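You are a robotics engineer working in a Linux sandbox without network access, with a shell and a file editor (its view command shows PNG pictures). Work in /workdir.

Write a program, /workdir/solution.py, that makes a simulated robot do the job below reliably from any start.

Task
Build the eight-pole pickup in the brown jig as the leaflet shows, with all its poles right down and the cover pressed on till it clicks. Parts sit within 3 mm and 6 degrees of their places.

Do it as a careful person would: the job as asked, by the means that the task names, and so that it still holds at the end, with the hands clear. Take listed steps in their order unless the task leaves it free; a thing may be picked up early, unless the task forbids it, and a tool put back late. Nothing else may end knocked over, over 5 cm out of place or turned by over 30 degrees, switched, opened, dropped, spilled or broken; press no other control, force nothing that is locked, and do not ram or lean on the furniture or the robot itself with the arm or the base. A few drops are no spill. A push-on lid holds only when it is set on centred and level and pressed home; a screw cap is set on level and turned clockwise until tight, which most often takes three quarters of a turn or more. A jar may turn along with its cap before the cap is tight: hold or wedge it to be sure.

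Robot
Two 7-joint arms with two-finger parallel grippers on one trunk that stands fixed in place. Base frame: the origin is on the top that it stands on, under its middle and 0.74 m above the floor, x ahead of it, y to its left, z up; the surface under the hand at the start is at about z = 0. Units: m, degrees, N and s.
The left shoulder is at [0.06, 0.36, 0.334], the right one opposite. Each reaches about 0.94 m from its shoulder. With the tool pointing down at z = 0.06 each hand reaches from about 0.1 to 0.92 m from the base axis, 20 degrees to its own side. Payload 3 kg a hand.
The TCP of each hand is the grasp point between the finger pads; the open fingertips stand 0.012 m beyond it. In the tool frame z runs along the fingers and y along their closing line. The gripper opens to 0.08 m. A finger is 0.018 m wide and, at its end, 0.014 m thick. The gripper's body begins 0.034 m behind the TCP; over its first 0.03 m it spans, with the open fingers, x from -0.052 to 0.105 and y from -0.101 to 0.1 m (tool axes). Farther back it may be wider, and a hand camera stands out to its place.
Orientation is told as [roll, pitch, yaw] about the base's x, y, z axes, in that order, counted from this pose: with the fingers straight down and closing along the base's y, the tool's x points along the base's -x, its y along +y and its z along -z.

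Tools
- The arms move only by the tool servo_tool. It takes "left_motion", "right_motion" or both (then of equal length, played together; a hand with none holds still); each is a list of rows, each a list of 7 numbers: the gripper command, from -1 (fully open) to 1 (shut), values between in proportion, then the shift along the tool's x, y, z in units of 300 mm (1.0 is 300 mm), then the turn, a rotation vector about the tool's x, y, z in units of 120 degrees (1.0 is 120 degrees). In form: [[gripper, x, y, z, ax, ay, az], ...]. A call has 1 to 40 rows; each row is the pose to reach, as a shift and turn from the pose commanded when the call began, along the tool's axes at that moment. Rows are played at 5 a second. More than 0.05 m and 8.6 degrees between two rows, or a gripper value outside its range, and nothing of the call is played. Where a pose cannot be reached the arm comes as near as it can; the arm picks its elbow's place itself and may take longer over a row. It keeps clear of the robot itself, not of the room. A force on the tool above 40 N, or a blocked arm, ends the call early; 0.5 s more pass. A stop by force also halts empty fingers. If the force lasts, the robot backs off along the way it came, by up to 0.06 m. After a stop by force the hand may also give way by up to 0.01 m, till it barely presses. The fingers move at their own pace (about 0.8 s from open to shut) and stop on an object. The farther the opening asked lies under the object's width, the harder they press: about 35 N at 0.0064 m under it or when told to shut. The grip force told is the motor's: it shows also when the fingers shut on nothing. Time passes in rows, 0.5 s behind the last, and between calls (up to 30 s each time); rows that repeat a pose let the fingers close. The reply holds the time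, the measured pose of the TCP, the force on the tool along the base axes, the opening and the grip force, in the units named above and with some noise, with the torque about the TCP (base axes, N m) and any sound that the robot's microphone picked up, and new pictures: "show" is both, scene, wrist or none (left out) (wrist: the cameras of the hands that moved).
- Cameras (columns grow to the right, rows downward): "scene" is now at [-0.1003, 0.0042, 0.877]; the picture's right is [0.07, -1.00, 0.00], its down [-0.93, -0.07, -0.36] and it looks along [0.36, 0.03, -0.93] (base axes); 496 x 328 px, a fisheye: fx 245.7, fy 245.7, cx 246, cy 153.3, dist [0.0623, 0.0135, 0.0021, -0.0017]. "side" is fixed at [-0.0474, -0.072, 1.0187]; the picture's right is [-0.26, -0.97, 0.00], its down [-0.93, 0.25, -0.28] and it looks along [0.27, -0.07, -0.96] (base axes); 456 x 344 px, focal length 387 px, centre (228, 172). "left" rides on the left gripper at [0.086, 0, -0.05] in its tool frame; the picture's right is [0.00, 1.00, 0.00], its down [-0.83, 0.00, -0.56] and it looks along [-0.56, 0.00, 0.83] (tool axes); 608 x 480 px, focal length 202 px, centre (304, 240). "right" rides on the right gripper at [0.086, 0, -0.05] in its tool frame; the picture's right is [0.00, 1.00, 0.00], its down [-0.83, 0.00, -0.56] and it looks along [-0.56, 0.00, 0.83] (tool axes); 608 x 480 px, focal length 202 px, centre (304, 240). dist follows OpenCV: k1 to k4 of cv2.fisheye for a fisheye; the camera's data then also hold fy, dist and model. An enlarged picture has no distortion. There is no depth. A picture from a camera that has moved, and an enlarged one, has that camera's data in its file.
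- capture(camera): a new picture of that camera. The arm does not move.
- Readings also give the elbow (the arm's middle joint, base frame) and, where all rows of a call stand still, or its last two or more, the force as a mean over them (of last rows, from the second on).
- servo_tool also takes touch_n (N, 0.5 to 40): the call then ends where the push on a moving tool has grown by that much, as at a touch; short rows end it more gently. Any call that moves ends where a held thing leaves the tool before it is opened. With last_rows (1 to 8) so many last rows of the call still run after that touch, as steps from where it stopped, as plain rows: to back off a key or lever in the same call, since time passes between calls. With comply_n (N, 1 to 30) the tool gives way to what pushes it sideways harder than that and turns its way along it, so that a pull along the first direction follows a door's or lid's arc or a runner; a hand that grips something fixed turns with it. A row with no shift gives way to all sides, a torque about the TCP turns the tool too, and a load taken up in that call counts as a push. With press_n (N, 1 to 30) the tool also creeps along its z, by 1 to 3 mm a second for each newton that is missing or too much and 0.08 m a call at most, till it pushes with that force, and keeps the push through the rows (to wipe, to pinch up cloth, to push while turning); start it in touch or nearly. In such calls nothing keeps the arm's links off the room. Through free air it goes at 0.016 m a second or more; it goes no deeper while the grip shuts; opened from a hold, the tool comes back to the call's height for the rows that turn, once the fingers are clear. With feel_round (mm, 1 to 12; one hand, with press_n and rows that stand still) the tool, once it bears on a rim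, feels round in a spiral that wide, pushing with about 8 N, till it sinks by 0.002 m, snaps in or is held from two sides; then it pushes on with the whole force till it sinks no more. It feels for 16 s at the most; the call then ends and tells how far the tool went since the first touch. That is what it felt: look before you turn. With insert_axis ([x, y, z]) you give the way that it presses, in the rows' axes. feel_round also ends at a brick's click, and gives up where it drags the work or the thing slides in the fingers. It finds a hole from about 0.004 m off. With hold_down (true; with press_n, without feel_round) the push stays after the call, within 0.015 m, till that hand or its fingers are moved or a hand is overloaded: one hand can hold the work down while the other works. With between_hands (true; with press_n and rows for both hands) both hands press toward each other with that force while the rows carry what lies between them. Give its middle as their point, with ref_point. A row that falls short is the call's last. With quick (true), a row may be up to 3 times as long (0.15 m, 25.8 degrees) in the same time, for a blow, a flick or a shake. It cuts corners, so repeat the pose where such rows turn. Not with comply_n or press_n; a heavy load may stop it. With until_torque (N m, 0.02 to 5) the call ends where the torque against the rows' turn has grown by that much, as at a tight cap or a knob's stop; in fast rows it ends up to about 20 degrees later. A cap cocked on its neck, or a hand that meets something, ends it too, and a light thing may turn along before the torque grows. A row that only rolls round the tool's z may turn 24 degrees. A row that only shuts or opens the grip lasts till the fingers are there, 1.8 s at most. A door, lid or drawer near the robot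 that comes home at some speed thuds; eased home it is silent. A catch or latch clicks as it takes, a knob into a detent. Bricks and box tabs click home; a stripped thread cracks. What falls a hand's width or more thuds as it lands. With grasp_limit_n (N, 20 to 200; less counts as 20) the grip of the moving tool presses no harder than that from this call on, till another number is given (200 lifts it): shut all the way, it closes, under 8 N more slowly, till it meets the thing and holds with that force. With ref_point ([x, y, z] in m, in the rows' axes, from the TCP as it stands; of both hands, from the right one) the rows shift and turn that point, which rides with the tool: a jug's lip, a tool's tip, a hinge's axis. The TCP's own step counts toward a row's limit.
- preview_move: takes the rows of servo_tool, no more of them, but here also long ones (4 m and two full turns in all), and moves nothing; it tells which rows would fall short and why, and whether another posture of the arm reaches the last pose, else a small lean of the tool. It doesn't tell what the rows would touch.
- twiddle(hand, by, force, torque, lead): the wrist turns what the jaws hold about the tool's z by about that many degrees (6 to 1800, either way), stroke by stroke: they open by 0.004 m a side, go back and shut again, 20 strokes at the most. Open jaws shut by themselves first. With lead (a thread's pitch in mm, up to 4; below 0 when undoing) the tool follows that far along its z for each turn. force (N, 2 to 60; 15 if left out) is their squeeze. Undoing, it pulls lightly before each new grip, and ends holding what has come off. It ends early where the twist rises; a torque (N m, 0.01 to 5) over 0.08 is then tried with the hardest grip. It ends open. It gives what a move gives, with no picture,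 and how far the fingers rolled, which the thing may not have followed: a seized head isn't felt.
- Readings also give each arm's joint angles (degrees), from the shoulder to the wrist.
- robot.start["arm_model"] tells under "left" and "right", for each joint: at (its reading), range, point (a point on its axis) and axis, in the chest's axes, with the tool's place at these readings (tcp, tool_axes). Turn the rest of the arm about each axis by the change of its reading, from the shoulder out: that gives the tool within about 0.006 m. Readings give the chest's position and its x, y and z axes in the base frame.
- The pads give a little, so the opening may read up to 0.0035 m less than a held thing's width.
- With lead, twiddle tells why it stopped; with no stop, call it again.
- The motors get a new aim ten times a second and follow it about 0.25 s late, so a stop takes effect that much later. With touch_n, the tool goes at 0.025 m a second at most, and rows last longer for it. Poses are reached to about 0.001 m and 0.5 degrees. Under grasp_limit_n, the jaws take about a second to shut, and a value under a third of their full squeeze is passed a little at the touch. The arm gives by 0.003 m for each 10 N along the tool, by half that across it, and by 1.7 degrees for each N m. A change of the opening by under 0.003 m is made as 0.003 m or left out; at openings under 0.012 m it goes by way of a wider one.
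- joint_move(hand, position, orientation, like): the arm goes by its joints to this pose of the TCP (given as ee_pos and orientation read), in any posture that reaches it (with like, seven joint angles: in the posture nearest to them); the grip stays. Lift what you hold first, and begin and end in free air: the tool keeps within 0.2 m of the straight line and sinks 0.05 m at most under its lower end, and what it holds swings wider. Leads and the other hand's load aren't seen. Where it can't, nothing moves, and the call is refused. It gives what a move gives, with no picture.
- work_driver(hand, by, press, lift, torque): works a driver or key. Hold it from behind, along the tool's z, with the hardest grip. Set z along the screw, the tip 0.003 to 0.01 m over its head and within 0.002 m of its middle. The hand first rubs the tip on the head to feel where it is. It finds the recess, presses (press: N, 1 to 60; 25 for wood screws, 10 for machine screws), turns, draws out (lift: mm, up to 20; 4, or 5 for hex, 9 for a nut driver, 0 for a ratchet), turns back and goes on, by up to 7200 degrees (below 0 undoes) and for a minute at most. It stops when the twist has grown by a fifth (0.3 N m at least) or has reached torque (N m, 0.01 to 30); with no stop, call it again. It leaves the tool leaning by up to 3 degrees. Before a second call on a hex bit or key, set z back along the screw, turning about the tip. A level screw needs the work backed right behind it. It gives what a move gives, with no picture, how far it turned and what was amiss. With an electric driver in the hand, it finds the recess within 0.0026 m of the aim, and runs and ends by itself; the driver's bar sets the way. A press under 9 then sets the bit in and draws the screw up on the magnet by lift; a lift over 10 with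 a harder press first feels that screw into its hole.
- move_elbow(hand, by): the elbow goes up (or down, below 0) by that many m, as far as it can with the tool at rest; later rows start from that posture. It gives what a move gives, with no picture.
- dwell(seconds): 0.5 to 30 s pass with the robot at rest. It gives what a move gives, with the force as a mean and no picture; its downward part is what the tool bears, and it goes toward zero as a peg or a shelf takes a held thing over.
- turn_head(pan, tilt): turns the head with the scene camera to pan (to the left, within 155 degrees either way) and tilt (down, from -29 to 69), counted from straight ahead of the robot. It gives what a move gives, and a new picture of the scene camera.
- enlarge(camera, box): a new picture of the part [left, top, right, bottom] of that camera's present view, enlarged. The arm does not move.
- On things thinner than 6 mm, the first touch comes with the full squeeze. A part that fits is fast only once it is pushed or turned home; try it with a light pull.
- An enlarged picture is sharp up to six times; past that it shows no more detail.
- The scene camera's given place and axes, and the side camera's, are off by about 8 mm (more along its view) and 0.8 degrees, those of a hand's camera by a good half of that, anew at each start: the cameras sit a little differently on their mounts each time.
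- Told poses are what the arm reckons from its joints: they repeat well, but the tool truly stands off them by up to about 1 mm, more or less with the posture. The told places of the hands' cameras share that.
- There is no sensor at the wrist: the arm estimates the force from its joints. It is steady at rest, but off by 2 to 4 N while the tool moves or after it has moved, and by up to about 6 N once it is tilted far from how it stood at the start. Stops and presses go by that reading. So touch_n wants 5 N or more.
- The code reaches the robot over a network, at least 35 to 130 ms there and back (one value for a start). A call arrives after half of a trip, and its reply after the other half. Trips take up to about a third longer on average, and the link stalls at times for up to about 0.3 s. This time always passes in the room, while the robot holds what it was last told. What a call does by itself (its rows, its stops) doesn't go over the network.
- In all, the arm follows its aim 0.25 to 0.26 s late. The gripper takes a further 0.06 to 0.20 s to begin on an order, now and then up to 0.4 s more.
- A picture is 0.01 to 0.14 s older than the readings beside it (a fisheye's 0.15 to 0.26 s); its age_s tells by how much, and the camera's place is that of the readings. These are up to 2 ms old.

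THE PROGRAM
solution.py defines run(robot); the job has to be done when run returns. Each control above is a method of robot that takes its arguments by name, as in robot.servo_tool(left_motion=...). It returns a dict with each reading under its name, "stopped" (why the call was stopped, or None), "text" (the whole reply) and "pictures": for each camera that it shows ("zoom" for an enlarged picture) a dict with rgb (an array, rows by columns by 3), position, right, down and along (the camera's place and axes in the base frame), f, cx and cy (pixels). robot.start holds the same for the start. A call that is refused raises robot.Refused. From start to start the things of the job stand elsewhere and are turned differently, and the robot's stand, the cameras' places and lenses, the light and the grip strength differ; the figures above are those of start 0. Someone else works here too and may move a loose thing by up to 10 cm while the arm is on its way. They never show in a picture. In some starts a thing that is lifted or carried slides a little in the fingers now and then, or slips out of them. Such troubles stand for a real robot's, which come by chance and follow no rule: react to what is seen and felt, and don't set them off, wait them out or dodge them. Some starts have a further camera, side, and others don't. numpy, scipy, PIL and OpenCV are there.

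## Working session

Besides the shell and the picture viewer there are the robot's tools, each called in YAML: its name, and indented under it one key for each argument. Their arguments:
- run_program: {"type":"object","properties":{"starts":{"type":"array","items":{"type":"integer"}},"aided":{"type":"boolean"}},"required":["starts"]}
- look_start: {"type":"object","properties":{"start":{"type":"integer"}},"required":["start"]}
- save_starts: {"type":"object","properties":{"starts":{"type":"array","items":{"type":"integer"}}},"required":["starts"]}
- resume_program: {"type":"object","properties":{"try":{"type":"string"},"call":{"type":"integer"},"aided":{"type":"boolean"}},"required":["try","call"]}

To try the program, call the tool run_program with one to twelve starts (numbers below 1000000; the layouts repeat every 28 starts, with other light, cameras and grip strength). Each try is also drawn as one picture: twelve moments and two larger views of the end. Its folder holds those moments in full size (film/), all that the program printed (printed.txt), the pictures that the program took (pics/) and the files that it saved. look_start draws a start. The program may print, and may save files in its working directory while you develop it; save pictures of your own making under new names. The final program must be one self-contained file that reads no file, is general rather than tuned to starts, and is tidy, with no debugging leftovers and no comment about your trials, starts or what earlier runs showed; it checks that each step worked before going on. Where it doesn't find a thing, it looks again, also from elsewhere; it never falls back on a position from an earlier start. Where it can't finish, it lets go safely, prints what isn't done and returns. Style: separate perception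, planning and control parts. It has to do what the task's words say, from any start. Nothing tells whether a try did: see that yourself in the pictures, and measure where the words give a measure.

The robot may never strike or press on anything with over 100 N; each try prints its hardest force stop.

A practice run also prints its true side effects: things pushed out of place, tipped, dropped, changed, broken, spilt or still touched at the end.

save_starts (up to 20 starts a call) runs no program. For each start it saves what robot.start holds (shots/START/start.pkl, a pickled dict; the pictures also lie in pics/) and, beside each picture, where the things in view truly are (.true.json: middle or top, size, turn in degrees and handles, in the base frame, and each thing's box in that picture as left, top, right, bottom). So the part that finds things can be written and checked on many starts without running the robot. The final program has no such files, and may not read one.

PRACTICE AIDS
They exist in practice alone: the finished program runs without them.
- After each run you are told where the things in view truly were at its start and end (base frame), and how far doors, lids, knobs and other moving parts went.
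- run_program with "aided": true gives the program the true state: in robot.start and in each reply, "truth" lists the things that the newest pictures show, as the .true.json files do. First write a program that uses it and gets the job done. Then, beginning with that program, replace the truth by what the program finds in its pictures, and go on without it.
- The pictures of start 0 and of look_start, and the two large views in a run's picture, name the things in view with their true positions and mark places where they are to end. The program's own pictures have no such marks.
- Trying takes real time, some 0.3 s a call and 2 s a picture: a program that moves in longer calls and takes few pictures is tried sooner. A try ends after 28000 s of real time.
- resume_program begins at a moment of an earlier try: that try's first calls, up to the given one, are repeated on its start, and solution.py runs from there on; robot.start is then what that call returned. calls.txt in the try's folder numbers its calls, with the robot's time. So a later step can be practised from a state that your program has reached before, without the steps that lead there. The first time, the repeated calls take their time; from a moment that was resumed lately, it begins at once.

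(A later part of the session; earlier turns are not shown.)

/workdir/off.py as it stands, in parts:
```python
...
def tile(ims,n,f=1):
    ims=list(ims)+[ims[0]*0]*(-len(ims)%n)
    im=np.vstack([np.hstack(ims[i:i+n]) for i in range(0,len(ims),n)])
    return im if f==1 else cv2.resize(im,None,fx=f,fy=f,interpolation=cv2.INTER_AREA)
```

View /workdir/v/a.png

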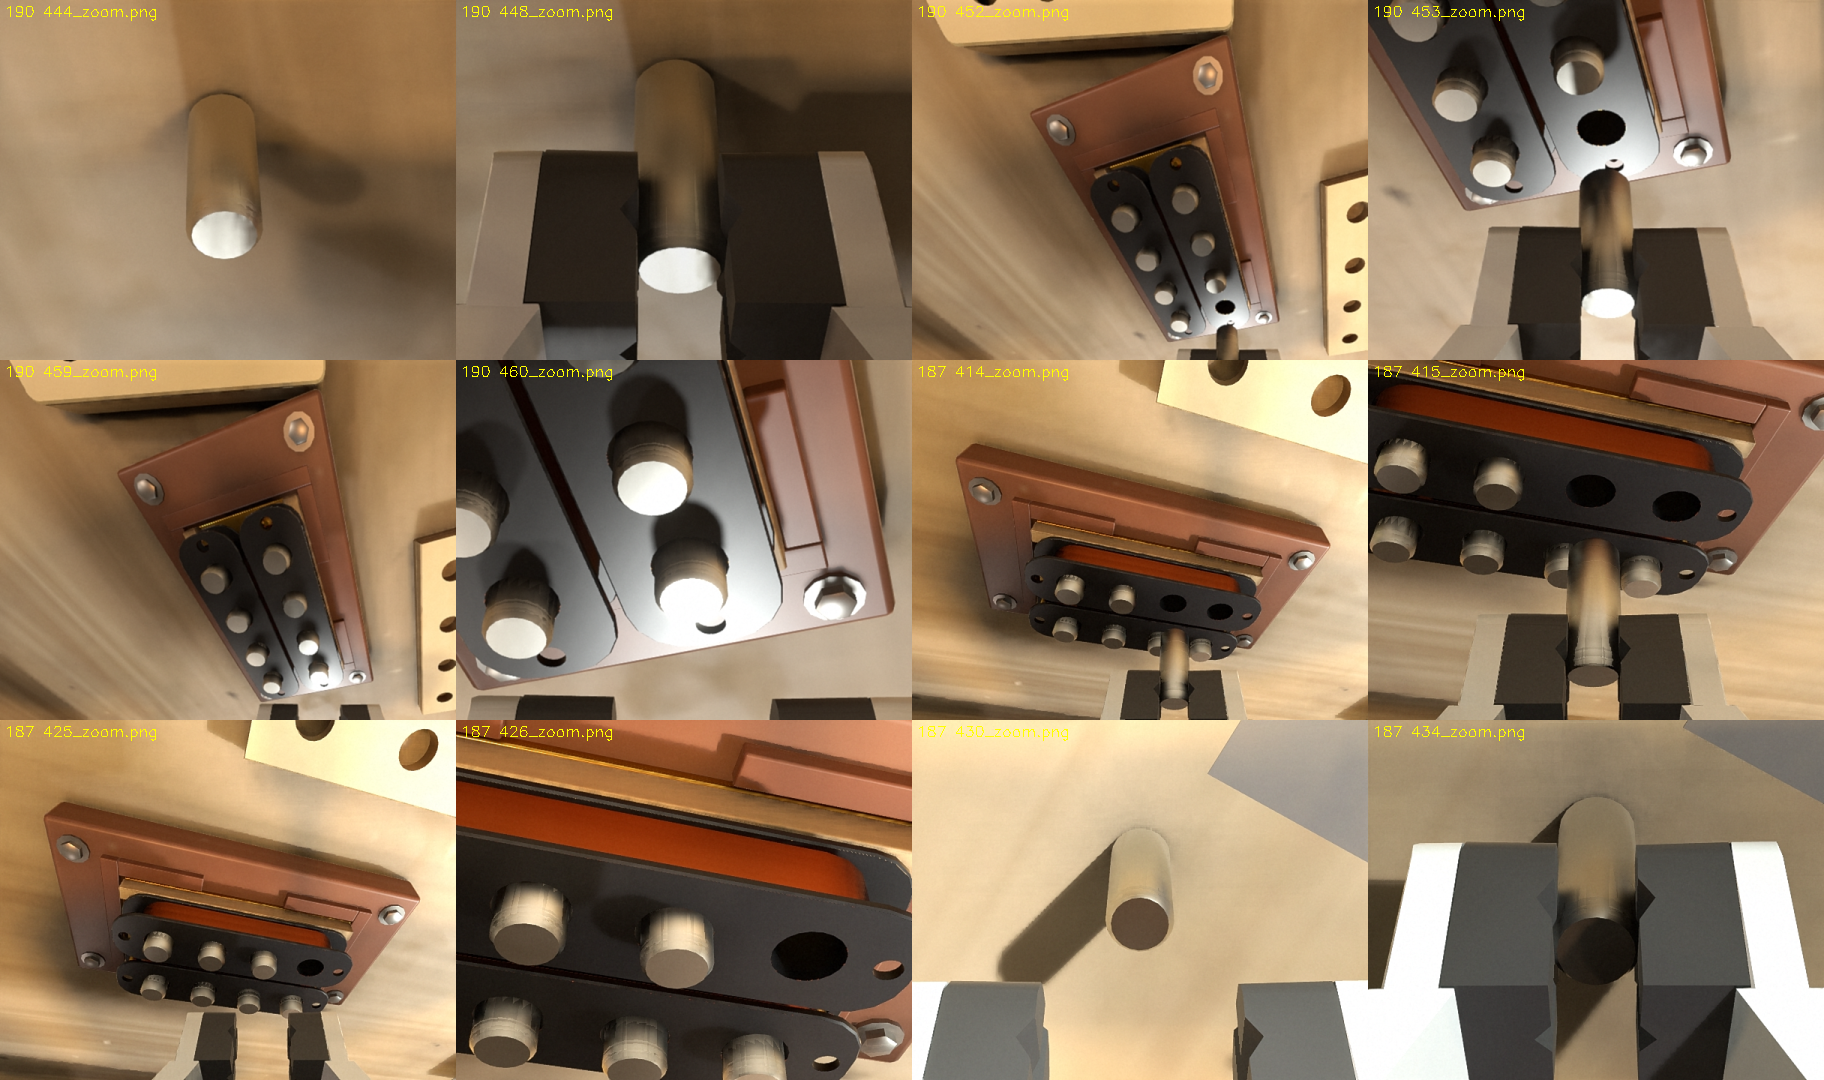

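```bash
cd /workdir; cp solution.py final_040.py; rm -rf src_040; cp -r src src_040
```

```text
(no output)
```

run_program:
  starts: [198,199,200,201,202,203,204,205,206,207,208,209]

```text
start 198: the program ran to its end; ended at 989 s after 649 calls; force stops 0; side effects: none; picture: runs/041_start198/film.png
truly, at the start (base frame, m): brass baseplate middle [0.232, -0.262, 0.009], turned -135.0 degrees; flat ceramic magnet middle [0.1, -0.488, 0.003], turned 79.0 degrees; wound copper coil middle [0.204, -0.382, 0.006], turned -89.0 degrees; wound copper coil middle [0.193, -0.539, 0.006], turned 76.0 degrees; steel pole piece middle [0.244, -0.334, 0.012], turned 161.0 degrees; steel pole piece middle [0.245, -0.536, 0.012], turned 178.0 degrees; steel pole piece middle [0.323, -0.579, 0.012], turned -147.0 degrees; steel pole piece middle [0.425, -0.543, 0.012], turned -62.0 degrees; steel pole piece middle [0.256, -0.492, 0.012], turned -32.0 degrees; steel pole piece middle [0.385, -0.458, 0.012], turned -163.0 degrees; steel pole piece middle [0.411, -0.608, 0.012], turned -66.0 degrees; steel pole piece middle [0.336, -0.315, 0.012], turned 94.0 degrees; cream pickup cover middle [0.411, -0.299, 0.008], turned -75.0 degrees; hardware leaflet middle [0.614, 0.18, 0.133], turned -90.0 degrees; brown shipping carton left bottom flap middle [0.03, -0.8, 0.008], turned to 0.0 degrees (shut 90.0, open 0.0); brown shipping carton left wall middle [0.115, -0.8, 0.008], turned to 2.0 degrees (shut 90.0, open 0.0)
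truly, at the end (base frame, m): brass baseplate middle [0.325, -0.396, 0.023], turned -90.0 degrees; flat ceramic magnet middle [0.325, -0.395, 0.019], turned 90.0 degrees; wound copper coil middle [0.312, -0.396, 0.028], turned 90.0 degrees; wound copper coil middle [0.337, -0.396, 0.028], turned -90.0 degrees; steel pole piece middle [0.336, -0.386, 0.028], turned -171.0 degrees; steel pole piece middle [0.336, -0.425, 0.028], turned 178.0 degrees; steel pole piece middle [0.312, -0.405, 0.028], turned -117.0 degrees; steel pole piece middle [0.312, -0.425, 0.028], turned -120.0 degrees; steel pole piece middle [0.337, -0.406, 0.028], turned -47.0 degrees; steel pole piece middle [0.312, -0.367, 0.028], turned -134.0 degrees; steel pole piece middle [0.337, -0.368, 0.028], turned -96.0 degrees; steel pole piece middle [0.312, -0.387, 0.028], turned 64.0 degrees; cream pickup cover middle [0.325, -0.396, 0.029], turned -90.0 degrees; teal guitar body middle [0.346, 0.021, 0.035], turned -90.0 degrees; boxed tuner set middle [0.3, -0.775, 0.017], turned -90.0 degrees; brown shipping carton left top flap middle [0.2, -0.8, 0.008], turned to 0.0 degrees (shut 90.0, open 0.0)
truly, parts that move: brown shipping carton left bottom flap turns from 90 (shut) to 0 (open) degrees: 0 at the start, 0 to 0 on the way, 0 at the end; brown shipping carton left wall turns from 90 (shut) to 0 (open) degrees: 2 at the start, 2 to 2 on the way, 2 at the end; brown shipping carton front bottom flap turns from 90 (shut) to 0 (open) degrees: 0 at the start, 0 to 0 on the way, 0 at the end; brown shipping carton left top flap turns from 90 (shut) to 0 (open) degrees: 0 at the start, 0 to 0 on the way, 0 at the end; brown shipping carton front top flap turns from 90 (shut) to 0 (open) degrees: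 0 at the start, 0 to 0 on the way, 0 at the end
Setback: the magnet is not where it was.
Setback: a part has slipped from the fingers.
Setback: the right arm finds no way to [ 240. -395.   21.].
The pickup is built.

start 199: the program ran to its end; ended at 464 s after 369 calls; force stops 0; side effects: none; picture: runs/041_start199/film.png
truly, at the start (base frame, m): brass baseplate middle [0.105, -0.185, 0.009], turned -55.0 degrees; flat ceramic magnet middle [0.179, -0.207, 0.003], turned -80.0 degrees; wound copper coil middle [0.268, -0.279, 0.006], turned 99.0 degrees; wound copper coil middle [0.322, -0.483, 0.006], turned -93.0 degrees; steel pole piece middle [0.217, -0.253, 0.012], turned 93.0 degrees; steel pole piece middle [0.416, -0.233, 0.012], turned 81.0 degrees; steel pole piece middle [0.383, -0.336, 0.012], turned -136.0 degrees; steel pole piece middle [0.295, -0.118, 0.012], turned -170.0 degrees; steel pole piece middle [0.279, -0.361, 0.012], turned 33.0 degrees; steel pole piece middle [0.464, -0.307, 0.012], turned -112.0 degrees; steel pole piece middle [0.38, -0.24, 0.012], turned -74.0 degrees; cream pickup cover middle [0.271, -0.171, 0.008], turned -1.0 degrees; boxed pickup middle [0.225, -0.56, 0.018], turned 0.0 degrees; pickup leaflet middle [0.589, -0.241, 0.133], turned -93.0 degrees; boxed tuner set middle [0.3, -0.675, 0.017], turned -90.0 degrees; brown shipping carton left top flap middle [0.2, -0.7, 0.008], turned to 0.0 degrees (shut 90.0, open 0.0)
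truly, at the end (base frame, m): brass baseplate middle [0.326, -0.296, 0.023], turned 90.0 degrees; flat ceramic magnet middle [0.326, -0.296, 0.019], turned -90.0 degrees; wound copper coil middle [0.337, -0.296, 0.028], turned 90.0 degrees; wound copper coil middle [0.313, -0.295, 0.028], turned -90.0 degrees; steel pole piece middle [0.313, -0.266, 0.028], turned 93.0 degrees; steel pole piece middle [0.337, -0.325, 0.028], turned 64.0 degrees; steel pole piece middle [0.313, -0.285, 0.028], turned -135.0 degrees; steel pole piece middle [0.337, -0.306, 0.028], turned -171.0 degrees; steel pole piece middle [0.337, -0.268, 0.028], turned 88.0 degrees; steel pole piece middle [0.313, -0.304, 0.028], turned 33.0 degrees; steel pole piece middle [0.337, -0.287, 0.028], turned -119.0 degrees; steel pole piece middle [0.314, -0.323, 0.028], turned -89.0 degrees; cream pickup cover middle [0.326, -0.296, 0.029], turned 90.0 degrees; teal guitar body middle [0.346, 0.121, 0.035], turned -90.0 degrees; pickup leaflet middle [0.589, -0.241, 0.133], turned -93.0 degrees; boxed knob set middle [0.3, -0.8, 0.015], turned -90.0 degrees
truly, parts that move: brown shipping carton left top flap turns from 90 (shut) to 0 (open) degrees: 0 at the start, 0 to 0 on the way, 0 at the end; brown shipping carton back top flap turns from 90 (shut) to 0 (open) degrees: 0 at the start, 0 to 0 on the way, 0 at the end
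The pickup is built.

start 200: the program ran to its end; ended at 664 s after 537 calls; force stops 0; side effects: none; picture: runs/041_start200/film.png
truly, at the start (base frame, m): brass baseplate middle [0.242, -0.058, 0.009], turned 90.0 degrees; flat ceramic magnet middle [0.107, -0.237, 0.003], turned 37.0 degrees; wound copper coil middle [0.082, -0.135, 0.006], turned 75.0 degrees; wound copper coil middle [0.447, -0.131, 0.006], turned -87.0 degrees; steel pole piece middle [0.403, -0.36, 0.012], turned 23.0 degrees; steel pole piece middle [0.307, -0.34, 0.012], turned 38.0 degrees; steel pole piece middle [0.379, -0.225, 0.012], turned 154.0 degrees; steel pole piece middle [0.245, -0.273, 0.012], turned 132.0 degrees; steel pole piece middle [0.244, -0.211, 0.012], turned 175.0 degrees; steel pole piece middle [0.366, -0.288, 0.012], turned -95.0 degrees; cream pickup cover middle [0.357, -0.063, 0.008], turned 115.0 degrees; pickup leaflet middle [0.585, -0.16, 0.133], turned -90.0 degrees; boxed tuner set middle [0.3, -0.575, 0.017], turned -90.0 degrees; boxed pickup middle [0.225, -0.46, 0.018], turned 0.0 degrees; carton leaflet middle [0.504, -0.72, 0.133], turned -90.0 degrees; brown shipping carton left top flap middle [0.2, -0.6, 0.008], turned to 0.0 degrees (shut 90.0, open 0.0)
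truly, at the end (base frame, m): brass baseplate middle [0.326, -0.196, 0.023], turned 90.0 degrees; flat ceramic magnet middle [0.326, -0.196, 0.019], turned 89.0 degrees; wound copper coil middle [0.314, -0.196, 0.028], turned 90.0 degrees; wound copper coil middle [0.338, -0.195, 0.028], turned -90.0 degrees; steel pole piece middle [0.337, -0.224, 0.028], turned 51.0 degrees; steel pole piece middle [0.337, -0.205, 0.028], turned 23.0 degrees; steel pole piece middle [0.338, -0.186, 0.028], turned 38.0 degrees; steel pole piece middle [0.314, -0.167, 0.028], turned 156.0 degrees; steel pole piece middle [0.314, -0.225, 0.028], turned 132.0 degrees; steel pole piece middle [0.314, -0.205, 0.028], turned 179.0 degrees; steel pole piece middle [0.314, -0.186, 0.028], turned 175.0 degrees; steel pole piece middle [0.338, -0.167, 0.028], turned -95.0 degrees; cream pickup cover middle [0.326, -0.196, 0.029], turned 90.0 degrees; pickup leaflet middle [0.585, -0.16, 0.133], turned -90.0 degrees; brown shipping carton back top flap middle [0.204, -0.78, 0.011], turned to 0.0 degrees (shut 90.0, open 0.0); boxed bridge middle [0.3, -0.82, 0.014], turned -90.0 degrees
truly, parts that move: brown shipping carton left top flap turns from 90 (shut) to 0 (open) degrees: 0 at the start, 0 to 0 on the way, 0 at the end; brown shipping carton back top flap turns from 90 (shut) to 0 (open) degrees: 0 at the start, 0 to 0 on the way, 0 at the end; brown shipping carton left wall turns from 90 (shut) to 0 (open) degrees: 2 at the start, 2 to 2 on the way, 2 at the end
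Setback: the magnet is not where it was.
Setback: no magnet is found where it can be taken.
Setback: a part has slipped from the fingers.
The pickup is built.

start 201: the program ran to its end; ended at 415 s after 342 calls; force stops 0; side effects: none; picture: runs/041_start201/film.png
truly, at the start (base frame, m): brass baseplate middle [0.21, -0.233, 0.009], turned 63.0 degrees; flat ceramic magnet middle [0.3, -0.329, 0.003], turned -119.0 degrees; wound copper coil middle [0.2, -0.344, 0.006], turned -86.0 degrees; wound copper coil middle [0.432, -0.092, 0.006], turned -98.0 degrees; steel pole piece middle [0.469, -0.019, 0.012], turned -143.0 degrees; steel pole piece middle [0.391, -0.07, 0.012], turned -105.0 degrees; steel pole piece middle [0.463, -0.194, 0.012], turned -4.0 degrees; steel pole piece middle [0.309, -0.27, 0.012], turned 36.0 degrees; steel pole piece middle [0.421, -0.381, 0.012], turned -24.0 degrees; steel pole piece middle [0.367, -0.289, 0.012], turned 75.0 degrees; steel pole piece middle [0.37, -0.161, 0.012], turned -63.0 degrees; cream pickup cover middle [0.274, -0.056, 0.008], turned -27.0 degrees; pickup leaflet middle [0.594, -0.167, 0.133], turned -89.0 degrees; carton leaflet middle [0.504, -0.72, 0.133], turned -90.0 degrees; boxed tuner set middle [0.3, -0.575, 0.017], turned -90.0 degrees; boxed knob set middle [0.3, -0.7, 0.015], turned -90.0 degrees
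truly, at the end (base frame, m): brass baseplate middle [0.326, -0.196, 0.023], turned 90.0 degrees; flat ceramic magnet middle [0.326, -0.197, 0.019], turned -90.0 degrees; wound copper coil middle [0.338, -0.196, 0.028], turned -90.0 degrees; wound copper coil middle [0.314, -0.196, 0.028], turned -90.0 degrees; steel pole piece middle [0.338, -0.187, 0.028], turned -173.0 degrees; steel pole piece middle [0.337, -0.168, 0.028], turned -121.0 degrees; steel pole piece middle [0.314, -0.225, 0.028], turned -19.0 degrees; steel pole piece middle [0.314, -0.187, 0.028], turned 36.0 degrees; steel pole piece middle [0.338, -0.206, 0.028], turned 33.0 degrees; steel pole piece middle [0.338, -0.225, 0.028], turned -24.0 degrees; steel pole piece middle [0.314, -0.206, 0.028], turned 75.0 degrees; steel pole piece middle [0.314, -0.168, 0.028], turned -61.0 degrees; cream pickup cover middle [0.326, -0.196, 0.029], turned 90.0 degrees; pickup leaflet middle [0.594, -0.167, 0.133], turned -89.0 degrees; brown shipping carton back top flap middle [0.204, -0.78, 0.011], turned to 0.0 degrees (shut 90.0, open 0.0); boxed bridge middle [0.3, -0.82, 0.014], turned -90.0 degrees
truly, parts that move: brown shipping carton left top flap turns from 90 (shut) to 0 (open) degrees: 0 at the start, 0 to 0 on the way, 0 at the end; brown shipping carton back top flap turns from 90 (shut) to 0 (open) degrees: 0 at the start, 0 to 0 on the way, 0 at the end
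The pickup is built.

start 202: the program ran to its end; ended at 428 s after 341 calls; force stops 0; side effects: none; picture: runs/041_start202/film.png
truly, at the start (base frame, m): brass baseplate middle [0.159, -0.086, 0.009], turned -174.0 degrees; flat ceramic magnet middle [0.17, -0.178, 0.003], turned -62.0 degrees; wound copper coil middle [0.274, -0.325, 0.006], turned -19.0 degrees; wound copper coil middle [0.449, -0.083, 0.006], turned -109.0 degrees; steel pole piece middle [0.39, -0.348, 0.012], turned 167.0 degrees; steel pole piece middle [0.36, -0.015, 0.012], turned 117.0 degrees; steel pole piece middle [0.458, -0.359, 0.012], turned -32.0 degrees; steel pole piece middle [0.375, -0.169, 0.012], turned 34.0 degrees; steel pole piece middle [0.367, -0.3, 0.012], turned 96.0 degrees; cream pickup cover middle [0.353, -0.075, 0.008], turned -4.0 degrees; pickup leaflet middle [0.593, -0.162, 0.133], turned -90.0 degrees; boxed pickup middle [0.225, -0.46, 0.018], turned 0.0 degrees; boxed tuner set middle [0.3, -0.575, 0.017], turned -90.0 degrees; teal guitar body middle [0.346, 0.221, 0.035], turned -90.0 degrees
truly, at the end (base frame, m): brass baseplate middle [0.325, -0.195, 0.023], turned 90.0 degrees; flat ceramic magnet middle [0.325, -0.196, 0.019], turned -90.0 degrees; wound copper coil middle [0.312, -0.195, 0.028], turned -90.0 degrees; wound copper coil middle [0.337, -0.196, 0.028], turned 90.0 degrees; steel pole piece middle [0.312, -0.223, 0.028], turned 151.0 degrees; steel pole piece middle [0.337, -0.224, 0.028], turned 149.0 degrees; steel pole piece middle [0.337, -0.168, 0.028], turned 104.0 degrees; steel pole piece middle [0.337, -0.206, 0.028], turned -62.0 degrees; steel pole piece middle [0.337, -0.186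, 0.028], turned 68.0 degrees; steel pole piece middle [0.312, -0.166, 0.028], turned 21.0 degrees; steel pole piece middle [0.313, -0.204, 0.028], turned 96.0 degrees; steel pole piece middle [0.313, -0.185, 0.028], turned 84.0 degrees; cream pickup cover middle [0.325, -0.195, 0.029], turned -90.0 degrees; pickup leaflet middle [0.593, -0.162, 0.133], turned -90.0 degrees; brown shipping carton back top flap middle [0.204, -0.78, 0.011], turned to 0.0 degrees (shut 90.0, open 0.0); boxed bridge middle [0.3, -0.82, 0.014], turned -90.0 degrees
truly, parts that move: brown shipping carton left top flap turns from 90 (shut) to 0 (open) degrees: 0 at the start, 0 to 0 on the way, 0 at the end; brown shipping carton front top flap turns from 90 (shut) to 0 (open) degrees: 0 at the start, 0 to 0 on the way, 0 at the end; brown shipping carton back top flap turns from 90 (shut) to 0 (open) degrees: 0 at the start, 0 to 0 on the way, 0 at the end; brown shipping carton left wall turns from 90 (shut) to 0 (open) degrees: 2 at the start, 2 to 2 on the way, 2 at the end; brown shipping carton left bottom flap turns from 90 (shut) to 0 (open) degrees: 0 at the start, 0 to 0 on the way, 0 at the end
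The pickup is built.

start 203: the program ran to its end; ended at 439 s after 347 calls; force stops 0; side effects: none; picture: runs/041_start203/film.png
truly, at the start (base frame, m): brass baseplate middle [0.242, -0.317, 0.009], turned 42.0 degrees; flat ceramic magnet middle [0.154, -0.155, 0.003], turned -85.0 degrees; wound copper coil middle [0.21, -0.167, 0.006], turned -94.0 degrees; wound copper coil middle [0.442, -0.13, 0.006], turned -73.0 degrees; steel pole piece middle [0.358, -0.272, 0.012], turned -64.0 degrees; steel pole piece middle [0.373, -0.355, 0.012], turned 17.0 degrees; steel pole piece middle [0.372, -0.307, 0.012], turned 47.0 degrees; steel pole piece middle [0.463, -0.351, 0.012], turned -39.0 degrees; steel pole piece middle [0.454, -0.017, 0.012], turned 127.0 degrees; steel pole piece middle [0.267, -0.136, 0.012], turned -46.0 degrees; steel pole piece middle [0.375, -0.409, 0.012], turned 103.0 degrees; steel pole piece middle [0.266, -0.177, 0.012], turned -118.0 degrees; cream pickup cover middle [0.253, -0.055, 0.008], turned -15.0 degrees; pickup leaflet middle [0.594, -0.146, 0.133], turned -88.0 degrees; carton leaflet middle [0.504, -0.72, 0.133], turned -90.0 degrees; boxed tuner set middle [0.3, -0.575, 0.017], turned -90.0 degrees
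truly, at the end (base frame, m): brass baseplate middle [0.324, -0.196, 0.023], turned 90.0 degrees; flat ceramic magnet middle [0.324, -0.196, 0.019], turned -90.0 degrees; wound copper coil middle [0.313, -0.196, 0.028], turned -90.0 degrees; wound copper coil middle [0.336, -0.196, 0.028], turned 90.0 degrees; steel pole piece middle [0.312, -0.168, 0.028], turned -60.0 degrees; steel pole piece middle [0.335, -0.167, 0.028], turned 14.0 degrees; steel pole piece middle [0.313, -0.225, 0.028], turned 47.0 degrees; steel pole piece middle [0.335, -0.205, 0.028], turned -69.0 degrees; steel pole piece middle [0.335, -0.224, 0.028], turned 112.0 degrees; steel pole piece middle [0.313, -0.205, 0.028], turned -46.0 degrees; steel pole piece middle [0.336, -0.186, 0.028], turned 102.0 degrees; steel pole piece middle [0.313, -0.187, 0.028], turned -120.0 degrees; cream pickup cover middle [0.324, -0.196, 0.029], turned -90.0 degrees; pickup leaflet middle [0.594, -0.146, 0.133], turned -88.0 degrees; brown shipping carton back top flap middle [0.204, -0.78, 0.011], turned to 0.0 degrees (shut 90.0, open 0.0); boxed bridge middle [0.3, -0.82, 0.014], turned -90.0 degrees
truly, parts that move: brown shipping carton back top flap turns from 90 (shut) to 0 (open) degrees: 0 at the start, 0 to 0 on the way, 0 at the end; brown shipping carton left top flap turns from 90 (shut) to 0 (open) degrees: 0 at the start, 0 to 0 on the way, 0 at the end
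Setback: the pole has to be taken in another way.
The pickup is built.

start 204: the program ran to its end; ended at 525 s after 434 calls; force stops 0; side effects: none; picture: runs/041_start204/film.png
truly, at the start (base frame, m): brass baseplate middle [0.111, -0.163, 0.009], turned 62.0 degrees; flat ceramic magnet middle [0.142, -0.267, 0.003], turned 73.0 degrees; wound copper coil middle [0.216, -0.273, 0.006], turned -136.0 degrees; wound copper coil middle [0.326, -0.366, 0.006], turned -150.0 degrees; steel pole piece middle [0.445, -0.029, 0.012], turned 164.0 degrees; steel pole piece middle [0.419, -0.096, 0.012], turned -2.0 degrees; steel pole piece middle [0.284, -0.273, 0.012], turned -159.0 degrees; steel pole piece middle [0.401, -0.152, 0.012], turned -73.0 degrees; steel pole piece middle [0.269, -0.199, 0.012], turned 39.0 degrees; steel pole piece middle [0.408, -0.125, 0.012], turned -96.0 degrees; cream pickup cover middle [0.336, -0.061, 0.008], turned -4.0 degrees; pickup leaflet middle [0.581, -0.196, 0.133], turned -89.0 degrees; boxed tuner set middle [0.3, -0.575, 0.017], turned -90.0 degrees; boxed pickup middle [0.225, -0.46, 0.018], turned 0.0 degrees; carton leaflet middle [0.504, -0.72, 0.133], turned -90.0 degrees; brown shipping carton left top flap middle [0.2, -0.6, 0.008], turned to 0.0 degrees (shut 90.0, open 0.0)
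truly, at the end (base frame, m): brass baseplate middle [0.326, -0.195, 0.023], turned 90.0 degrees; flat ceramic magnet middle [0.325, -0.195, 0.019], turned 90.0 degrees; wound copper coil middle [0.313, -0.195, 0.028], turned -90.0 degrees; wound copper coil middle [0.338, -0.195, 0.028], turned -90.0 degrees; steel pole piece middle [0.338, -0.205, 0.028], turned 135.0 degrees; steel pole piece middle [0.338, -0.185, 0.028], turned -13.0 degrees; steel pole piece middle [0.338, -0.166, 0.028], turned -17.0 degrees; steel pole piece middle [0.313, -0.205, 0.028], turned -160.0 degrees; steel pole piece middle [0.313, -0.186, 0.028], turned -88.0 degrees; steel pole piece middle [0.313, -0.167, 0.028], turned 38.0 degrees; steel pole piece middle [0.338, -0.224, 0.028], turned -80.0 degrees; steel pole piece middle [0.313, -0.223, 0.028], turned -110.0 degrees; cream pickup cover middle [0.326, -0.195, 0.029], turned 91.0 degrees; boxed tuner set middle [0.3, -0.575, 0.017], turned -90.0 degrees; boxed pickup middle [0.225, -0.46, 0.018], turned 0.0 degrees; carton leaflet middle [0.504, -0.72, 0.133], turned -90.0 degrees
truly, parts that move: brown shipping carton left top flap turns from 90 (shut) to 0 (open) degrees: 0 at the start, 0 to 0 on the way, 0 at the end; brown shipping carton back top flap turns from 90 (shut) to 0 (open) degrees: 0 at the start, 0 to 0 on the way, 0 at the end; brown shipping carton left wall turns from 90 (shut) to 0 (open) degrees: 2 at the start, 2 to 2 on the way, 2 at the end; brown shipping carton back wall turns from 90 (shut) to 0 (open) degrees: 178 at the start, 178 to 178 on the way, 178 at the end; brown shipping carton front top flap turns from 90 (shut) to 0 (open) degrees: 0 at the start, 0 to 0 on the way, 0 at the end
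Setback: a part has slipped from the fingers.
The pickup is built.

start 205: the program ran to its end; ended at 523 s after 460 calls; force stops 0; side effects: none; picture: runs/041_start205/film.png
truly, at the start (base frame, m): brass baseplate middle [0.104, -0.187, 0.009], turned -92.0 degrees; flat ceramic magnet middle [0.334, -0.35, 0.003], turned 33.0 degrees; wound copper coil middle [0.231, -0.359, 0.006], turned -59.0 degrees; wound copper coil middle [0.45, -0.106, 0.006], turned -82.0 degrees; steel pole piece middle [0.332, -0.278, 0.012], turned -24.0 degrees; steel pole piece middle [0.385, -0.211, 0.012], turned -128.0 degrees; steel pole piece middle [0.386, -0.159, 0.012], turned 89.0 degrees; cream pickup cover middle [0.364, -0.074, 0.008], turned 42.0 degrees; pickup leaflet middle [0.592, -0.242, 0.133], turned -91.0 degrees; carton leaflet middle [0.504, -0.72, 0.133], turned -90.0 degrees; boxed tuner set middle [0.3, -0.575, 0.017], turned -90.0 degrees; boxed pickup middle [0.225, -0.46, 0.018], turned 0.0 degrees; teal guitar body middle [0.346, 0.221, 0.035], turned -90.0 degrees; boxed knob set middle [0.3, -0.7, 0.015], turned -90.0 degrees; brown shipping carton left top flap middle [0.2, -0.6, 0.008], turned to 0.0 degrees (shut 90.0, open 0.0)
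truly, at the end (base frame, m): brass baseplate middle [0.325, -0.196, 0.023], turned -90.0 degrees; flat ceramic magnet middle [0.325, -0.196, 0.019], turned 90.0 degrees; wound copper coil middle [0.314, -0.196, 0.028], turned -90.0 degrees; wound copper coil middle [0.337, -0.196, 0.028], turned -90.0 degrees; steel pole piece middle [0.336, -0.168, 0.028], turned -29.0 degrees; steel pole piece middle [0.314, -0.187, 0.028], turned 149.0 degrees; steel pole piece middle [0.313, -0.206, 0.028], turned -128.0 degrees; steel pole piece middle [0.337, -0.205, 0.028], turned 15.0 degrees; steel pole piece middle [0.336, -0.186, 0.028], turned 66.0 degrees; steel pole piece middle [0.313, -0.167, 0.028], turned 88.0 degrees; steel pole piece middle [0.314, -0.224, 0.028], turned -22.0 degrees; steel pole piece middle [0.337, -0.224, 0.028], turned 59.0 degrees; cream pickup cover middle [0.325, -0.196, 0.029], turned 90.0 degrees; pickup leaflet middle [0.592, -0.242, 0.133], turned -91.0 degrees; brown shipping carton back top flap middle [0.204, -0.78, 0.011], turned to 0.0 degrees (shut 90.0, open 0.0); boxed bridge middle [0.3, -0.82, 0.014], turned -90.0 degrees
truly, parts that move: brown shipping carton left top flap turns from 90 (shut) to 0 (open) degrees: 0 at the start, 0 to 0 on the way, 0 at the end; brown shipping carton front top flap turns from 90 (shut) to 0 (open) degrees: 0 at the start, 0 to 0 on the way, 0 at the end; brown shipping carton left wall turns from 90 (shut) to 0 (open) degrees: 2 at the start, 2 to 2 on the way, 2 at the end; brown shipping carton back top flap turns from 90 (shut) to 0 (open) degrees: 0 at the start, 0 to 0 on the way, 0 at the end; brown shipping carton left bottom flap turns from 90 (shut) to 0 (open) degrees: 0 at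 the start, 0 to 0 on the way, 0 at the end
Setback: the baseplate is not where it was.
Setback: no baseplate is found where it can be taken.
The pickup is built.

start 206: the program ran to its end; ended at 475 s after 393 calls; force stops 0; side effects: none; picture: runs/041_start206/film.png
truly, at the start (base frame, m): brass baseplate middle [0.19, -0.087, 0.009], turned 85.0 degrees; flat ceramic magnet middle [0.253, -0.306, 0.003], turned -5.0 degrees; wound copper coil middle [0.187, -0.239, 0.006], turned -148.0 degrees; wound copper coil middle [0.431, -0.106, 0.006], turned -87.0 degrees; steel pole piece middle [0.37, -0.175, 0.012], turned -10.0 degrees; steel pole piece middle [0.376, -0.413, 0.012], turned -69.0 degrees; steel pole piece middle [0.269, -0.222, 0.012], turned -77.0 degrees; steel pole piece middle [0.208, -0.353, 0.012], turned -169.0 degrees; steel pole piece middle [0.262, -0.41, 0.012], turned 33.0 degrees; steel pole piece middle [0.259, -0.111, 0.012], turned -44.0 degrees; steel pole piece middle [0.261, -0.364, 0.012], turned 5.0 degrees; cream pickup cover middle [0.352, -0.067, 0.008], turned -1.0 degrees; pickup leaflet middle [0.587, -0.134, 0.133], turned -90.0 degrees; boxed tuner set middle [0.3, -0.575, 0.017], turned -90.0 degrees; boxed pickup middle [0.225, -0.46, 0.018], turned 0.0 degrees; carton leaflet middle [0.504, -0.72, 0.133], turned -90.0 degrees
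truly, at the end (base frame, m): brass baseplate middle [0.326, -0.196, 0.023], turned 90.0 degrees; flat ceramic magnet middle [0.326, -0.196, 0.019], turned 90.0 degrees; wound copper coil middle [0.314, -0.196, 0.028], turned -90.0 degrees; wound copper coil middle [0.338, -0.195, 0.028], turned -91.0 degrees; steel pole piece middle [0.337, -0.186, 0.028], turned -71.0 degrees; steel pole piece middle [0.339, -0.167, 0.028], turned -54.0 degrees; steel pole piece middle [0.314, -0.186, 0.028], turned -78.0 degrees; steel pole piece middle [0.338, -0.224, 0.028], turned 175.0 degrees; steel pole piece middle [0.338, -0.205, 0.028], turned 60.0 degrees; steel pole piece middle [0.314, -0.206, 0.028], turned -44.0 degrees; steel pole piece middle [0.314, -0.224, 0.028], turned 8.0 degrees; cream pickup cover middle [0.326, -0.196, 0.029], turned 90.0 degrees; pickup leaflet middle [0.587, -0.134, 0.133], turned -90.0 degrees; brown shipping carton back top flap middle [0.204, -0.78, 0.011], turned to 0.0 degrees (shut 90.0, open 0.0); boxed bridge middle [0.3, -0.82, 0.014], turned -90.0 degrees; boxed knob set middle [0.3, -0.7, 0.015], turned -90.0 degrees
truly, parts that move: brown shipping carton left top flap turns from 90 (shut) to 0 (open) degrees: 0 at the start, 0 to 0 on the way, 0 at the end; brown shipping carton front top flap turns from 90 (shut) to 0 (open) degrees: 0 at the start, 0 to 0 on the way, 0 at the end; brown shipping carton back top flap turns from 90 (shut) to 0 (open) degrees: 0 at the start, 0 to 0 on the way, 0 at the end; brown shipping carton back wall turns from 90 (shut) to 0 (open) degrees: 178 at the start, 178 to 178 on the way, 178 at the end; brown shipping carton left wall turns from 90 (shut) to 0 (open) degrees: 2 at the start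, 2 to 2 on the way, 2 at the end; brown shipping carton left bottom flap turns from 90 (shut) to 0 (open) degrees: 0 at the start, 0 to 0 on the way, 0 at the end
Setback: the coil is not where it was.
The pickup is built.

start 207: the program ran to its end; ended at 448 s after 381 calls; force stops 0; side effects: none; picture: runs/041_start207/film.png
truly, at the start (base frame, m): brass baseplate middle [0.164, -0.102, 0.009], turned -21.0 degrees; flat ceramic magnet middle [0.333, -0.304, 0.003], turned -69.0 degrees; wound copper coil middle [0.241, -0.288, 0.006], turned -137.0 degrees; wound copper coil middle [0.453, -0.065, 0.006], turned -111.0 degrees; steel pole piece middle [0.4, -0.4, 0.012], turned -118.0 degrees; steel pole piece middle [0.382, -0.223, 0.012], turned -86.0 degrees; steel pole piece middle [0.242, -0.363, 0.012], turned 18.0 degrees; steel pole piece middle [0.219, -0.162, 0.012], turned 15.0 degrees; steel pole piece middle [0.234, -0.215, 0.012], turned -25.0 degrees; steel pole piece middle [0.289, -0.118, 0.012], turned 82.0 degrees; steel pole piece middle [0.38, -0.252, 0.012], turned -23.0 degrees; cream pickup cover middle [0.283, -0.055, 0.008], turned -8.0 degrees; pickup leaflet middle [0.596, -0.16, 0.133], turned -90.0 degrees; boxed tuner set middle [0.3, -0.575, 0.017], turned -90.0 degrees; boxed pickup middle [0.225, -0.46, 0.018], turned 0.0 degrees; carton leaflet middle [0.504, -0.72, 0.133], turned -90.0 degrees
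truly, at the end (base frame, m): brass baseplate middle [0.325, -0.196, 0.023], turned -90.0 degrees; flat ceramic magnet middle [0.325, -0.196, 0.019], turned -91.0 degrees; wound copper coil middle [0.313, -0.196, 0.028], turned -90.0 degrees; wound copper coil middle [0.337, -0.196, 0.028], turned -90.0 degrees; steel pole piece middle [0.338, -0.225, 0.028], turned -118.0 degrees; steel pole piece middle [0.312, -0.168, 0.028], turned -84.0 degrees; steel pole piece middle [0.338, -0.205, 0.028], turned 33.0 degrees; steel pole piece middle [0.337, -0.168, 0.028], turned 32.0 degrees; steel pole piece middle [0.337, -0.186, 0.028], turned -87.0 degrees; steel pole piece middle [0.313, -0.206, 0.028], turned -23.0 degrees; steel pole piece middle [0.313, -0.187, 0.028], turned 82.0 degrees; steel pole piece middle [0.313, -0.225, 0.028], turned -22.0 degrees; cream pickup cover middle [0.325, -0.196, 0.029], turned 90.0 degrees; pickup leaflet middle [0.596, -0.16, 0.133], turned -90.0 degrees; brown shipping carton back top flap middle [0.204, -0.78, 0.011], turned to 0.0 degrees (shut 90.0, open 0.0); boxed bridge middle [0.3, -0.82, 0.014], turned -90.0 degrees
truly, parts that move: brown shipping carton left top flap turns from 90 (shut) to 0 (open) degrees: 0 at the start, 0 to 0 on the way, 0 at the end; brown shipping carton back top flap turns from 90 (shut) to 0 (open) degrees: 0 at the start, 0 to 0 on the way, 0 at the end
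Setback: the baseplate is not where it was.
The pickup is built.

start 208: the program ran to its end; ended at 536 s after 392 calls; force stops 0; side effects: none; picture: runs/041_start208/film.png
truly, at the start (base frame, m): brass baseplate middle [0.241, -0.094, 0.009], turned 109.0 degrees; flat ceramic magnet middle [0.233, -0.301, 0.003], turned 96.0 degrees; wound copper coil middle [0.114, -0.045, 0.006], turned 107.0 degrees; wound copper coil middle [0.457, -0.078, 0.006], turned -88.0 degrees; steel pole piece middle [0.337, -0.271, 0.012], turned -78.0 degrees; steel pole piece middle [0.308, -0.318, 0.012], turned 97.0 degrees; steel pole piece middle [0.355, -0.393, 0.012], turned -107.0 degrees; steel pole piece middle [0.418, -0.382, 0.012], turned 101.0 degrees; steel pole piece middle [0.44, -0.146, 0.012], turned 4.0 degrees; steel pole piece middle [0.307, -0.366, 0.012], turned 116.0 degrees; cream pickup cover middle [0.384, -0.078, 0.008], turned 86.0 degrees; boxed tuner set middle [0.3, -0.575, 0.017], turned -90.0 degrees; carton leaflet middle [0.504, -0.72, 0.133], turned -90.0 degrees; pickup leaflet middle [0.594, -0.119, 0.133], turned -88.0 degrees; boxed pickup middle [0.225, -0.46, 0.018], turned 0.0 degrees; boxed knob set middle [0.3, -0.7, 0.015], turned -90.0 degrees
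truly, at the end (base frame, m): brass baseplate middle [0.325, -0.196, 0.023], turned 90.0 degrees; flat ceramic magnet middle [0.325, -0.196, 0.019], turned 90.0 degrees; wound copper coil middle [0.314, -0.196, 0.028], turned 90.0 degrees; wound copper coil middle [0.338, -0.196, 0.028], turned 90.0 degrees; steel pole piece middle [0.314, -0.225, 0.028], turned -78.0 degrees; steel pole piece middle [0.314, -0.205, 0.028], turned 97.0 degrees; steel pole piece middle [0.338, -0.205, 0.028], turned -105.0 degrees; steel pole piece middle [0.338, -0.168, 0.028], turned 164.0 degrees; steel pole piece middle [0.337, -0.224, 0.028], turned 103.0 degrees; steel pole piece middle [0.314, -0.168, 0.028], turned 3.0 degrees; steel pole piece middle [0.337, -0.187, 0.028], turned 116.0 degrees; steel pole piece middle [0.314, -0.186, 0.028], turned -6.0 degrees; cream pickup cover middle [0.325, -0.196, 0.029], turned 90.0 degrees; pickup leaflet middle [0.594, -0.119, 0.133], turned -88.0 degrees; brown shipping carton back top flap middle [0.204, -0.78, 0.011], turned to 0.0 degrees (shut 90.0, open 0.0); boxed bridge middle [0.3, -0.82, 0.014], turned -90.0 degrees
truly, parts that move: brown shipping carton left top flap turns from 90 (shut) to 0 (open) degrees: 0 at the start, 0 to 0 on the way, 0 at the end; brown shipping carton back top flap turns from 90 (shut) to 0 (open) degrees: 0 at the start, 0 to 0 on the way, 0 at the end
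The pickup is built.

start 209: the program ran to its end; ended at 461 s after 393 calls; force stops 0; side effects: none; picture: runs/041_start209/film.png
truly, at the start (base frame, m): brass baseplate middle [0.148, -0.087, 0.009], turned 75.0 degrees; flat ceramic magnet middle [0.358, -0.394, 0.003], turned -147.0 degrees; wound copper coil middle [0.255, -0.395, 0.006], turned -16.0 degrees; wound copper coil middle [0.132, -0.226, 0.006], turned 88.0 degrees; steel pole piece middle [0.365, -0.273, 0.012], turned 15.0 degrees; steel pole piece middle [0.431, -0.081, 0.012], turned -48.0 degrees; cream pickup cover middle [0.351, -0.067, 0.008], turned 130.0 degrees; pickup leaflet middle [0.571, -0.204, 0.133], turned -92.0 degrees; carton leaflet middle [0.504, -0.72, 0.133], turned -90.0 degrees; boxed tuner set middle [0.3, -0.575, 0.017], turned -90.0 degrees; boxed pickup middle [0.225, -0.46, 0.018], turned 0.0 degrees; boxed knob set middle [0.3, -0.7, 0.015], turned -90.0 degrees; brown shipping carton left top flap middle [0.2, -0.6, 0.008], turned to 0.0 degrees (shut 90.0, open 0.0); brown shipping carton front top flap middle [0.204, -0.63, 0.002], turned to 0.0 degrees (shut 90.0, open 0.0); teal guitar body middle [0.346, 0.221, 0.035], turned -90.0 degrees; boxed bridge middle [0.3, -0.82, 0.014], turned -90.0 degrees
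truly, at the end (base frame, m): brass baseplate middle [0.325, -0.196, 0.023], turned 90.0 degrees; flat ceramic magnet middle [0.326, -0.196, 0.019], turned 90.0 degrees; wound copper coil middle [0.337, -0.196, 0.028], turned 90.0 degrees; wound copper coil middle [0.313, -0.196, 0.028], turned 89.0 degrees; steel pole piece middle [0.337, -0.186, 0.028], turned 26.0 degrees; steel pole piece middle [0.337, -0.225, 0.028], turned -13.0 degrees; steel pole piece middle [0.314, -0.206, 0.028], turned 128.0 degrees; steel pole piece middle [0.337, -0.167, 0.028], turned -15.0 degrees; steel pole piece middle [0.313, -0.168, 0.028], turned 15.0 degrees; steel pole piece middle [0.313, -0.187, 0.028], turned -172.0 degrees; steel pole piece middle [0.337, -0.206, 0.028], turned -59.0 degrees; steel pole piece middle [0.313, -0.224, 0.028], turned 6.0 degrees; cream pickup cover middle [0.325, -0.196, 0.029], turned 89.0 degrees; pickup leaflet middle [0.571, -0.204, 0.133], turned -92.0 degrees; brown shipping carton back top flap middle [0.204, -0.78, 0.011], turned to 0.0 degrees (shut 90.0, open 0.0); boxed bridge middle [0.3, -0.82, 0.014], turned -90.0 degrees
truly, parts that move: brown shipping carton left top flap turns from 90 (shut) to 0 (open) degrees: 0 at the start, 0 to 0 on the way, 0 at the end; brown shipping carton front top flap turns from 90 (shut) to 0 (open) degrees: 0 at the start, 0 to 0 on the way, 0 at the end; brown shipping carton left wall turns from 90 (shut) to 0 (open) degrees: 2 at the start, 2 to 2 on the way, 2 at the end; brown shipping carton back top flap turns from 90 (shut) to 0 (open) degrees: 0 at the start, 0 to 0 on the way, 0 at the end
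Setback: the magnet is not where it was.
The pickup is built.
```

```bash
cd /workdir; cat > t_last.py <<'EOF'
import sys,glob,cv2,off,numpy as np
ims=[]
d=sys.argv[1]; a,b=int(sys.argv[2]),int(sys.argv[3])
P=sorted(glob.glob(d+'/pics/*_zoom.png'),key=lambda p:int(p.split('/')[-1].split('_')[0]))
for p in P[a:b]:
    im=cv2.resize(cv2.imread(p),(380,300),interpolation=cv2.INTER_AREA); cv2.putText(im,d[-3:]+' '+p.split('/')[-1],(4,16),0,.5,(0,255,255),1); ims.append(im)
cv2.imwrite('v/a.png',off.tile(ims,4))
EOF
./py t_last.py runs/041_start206 -11 -3
```

```text
(no output)
```

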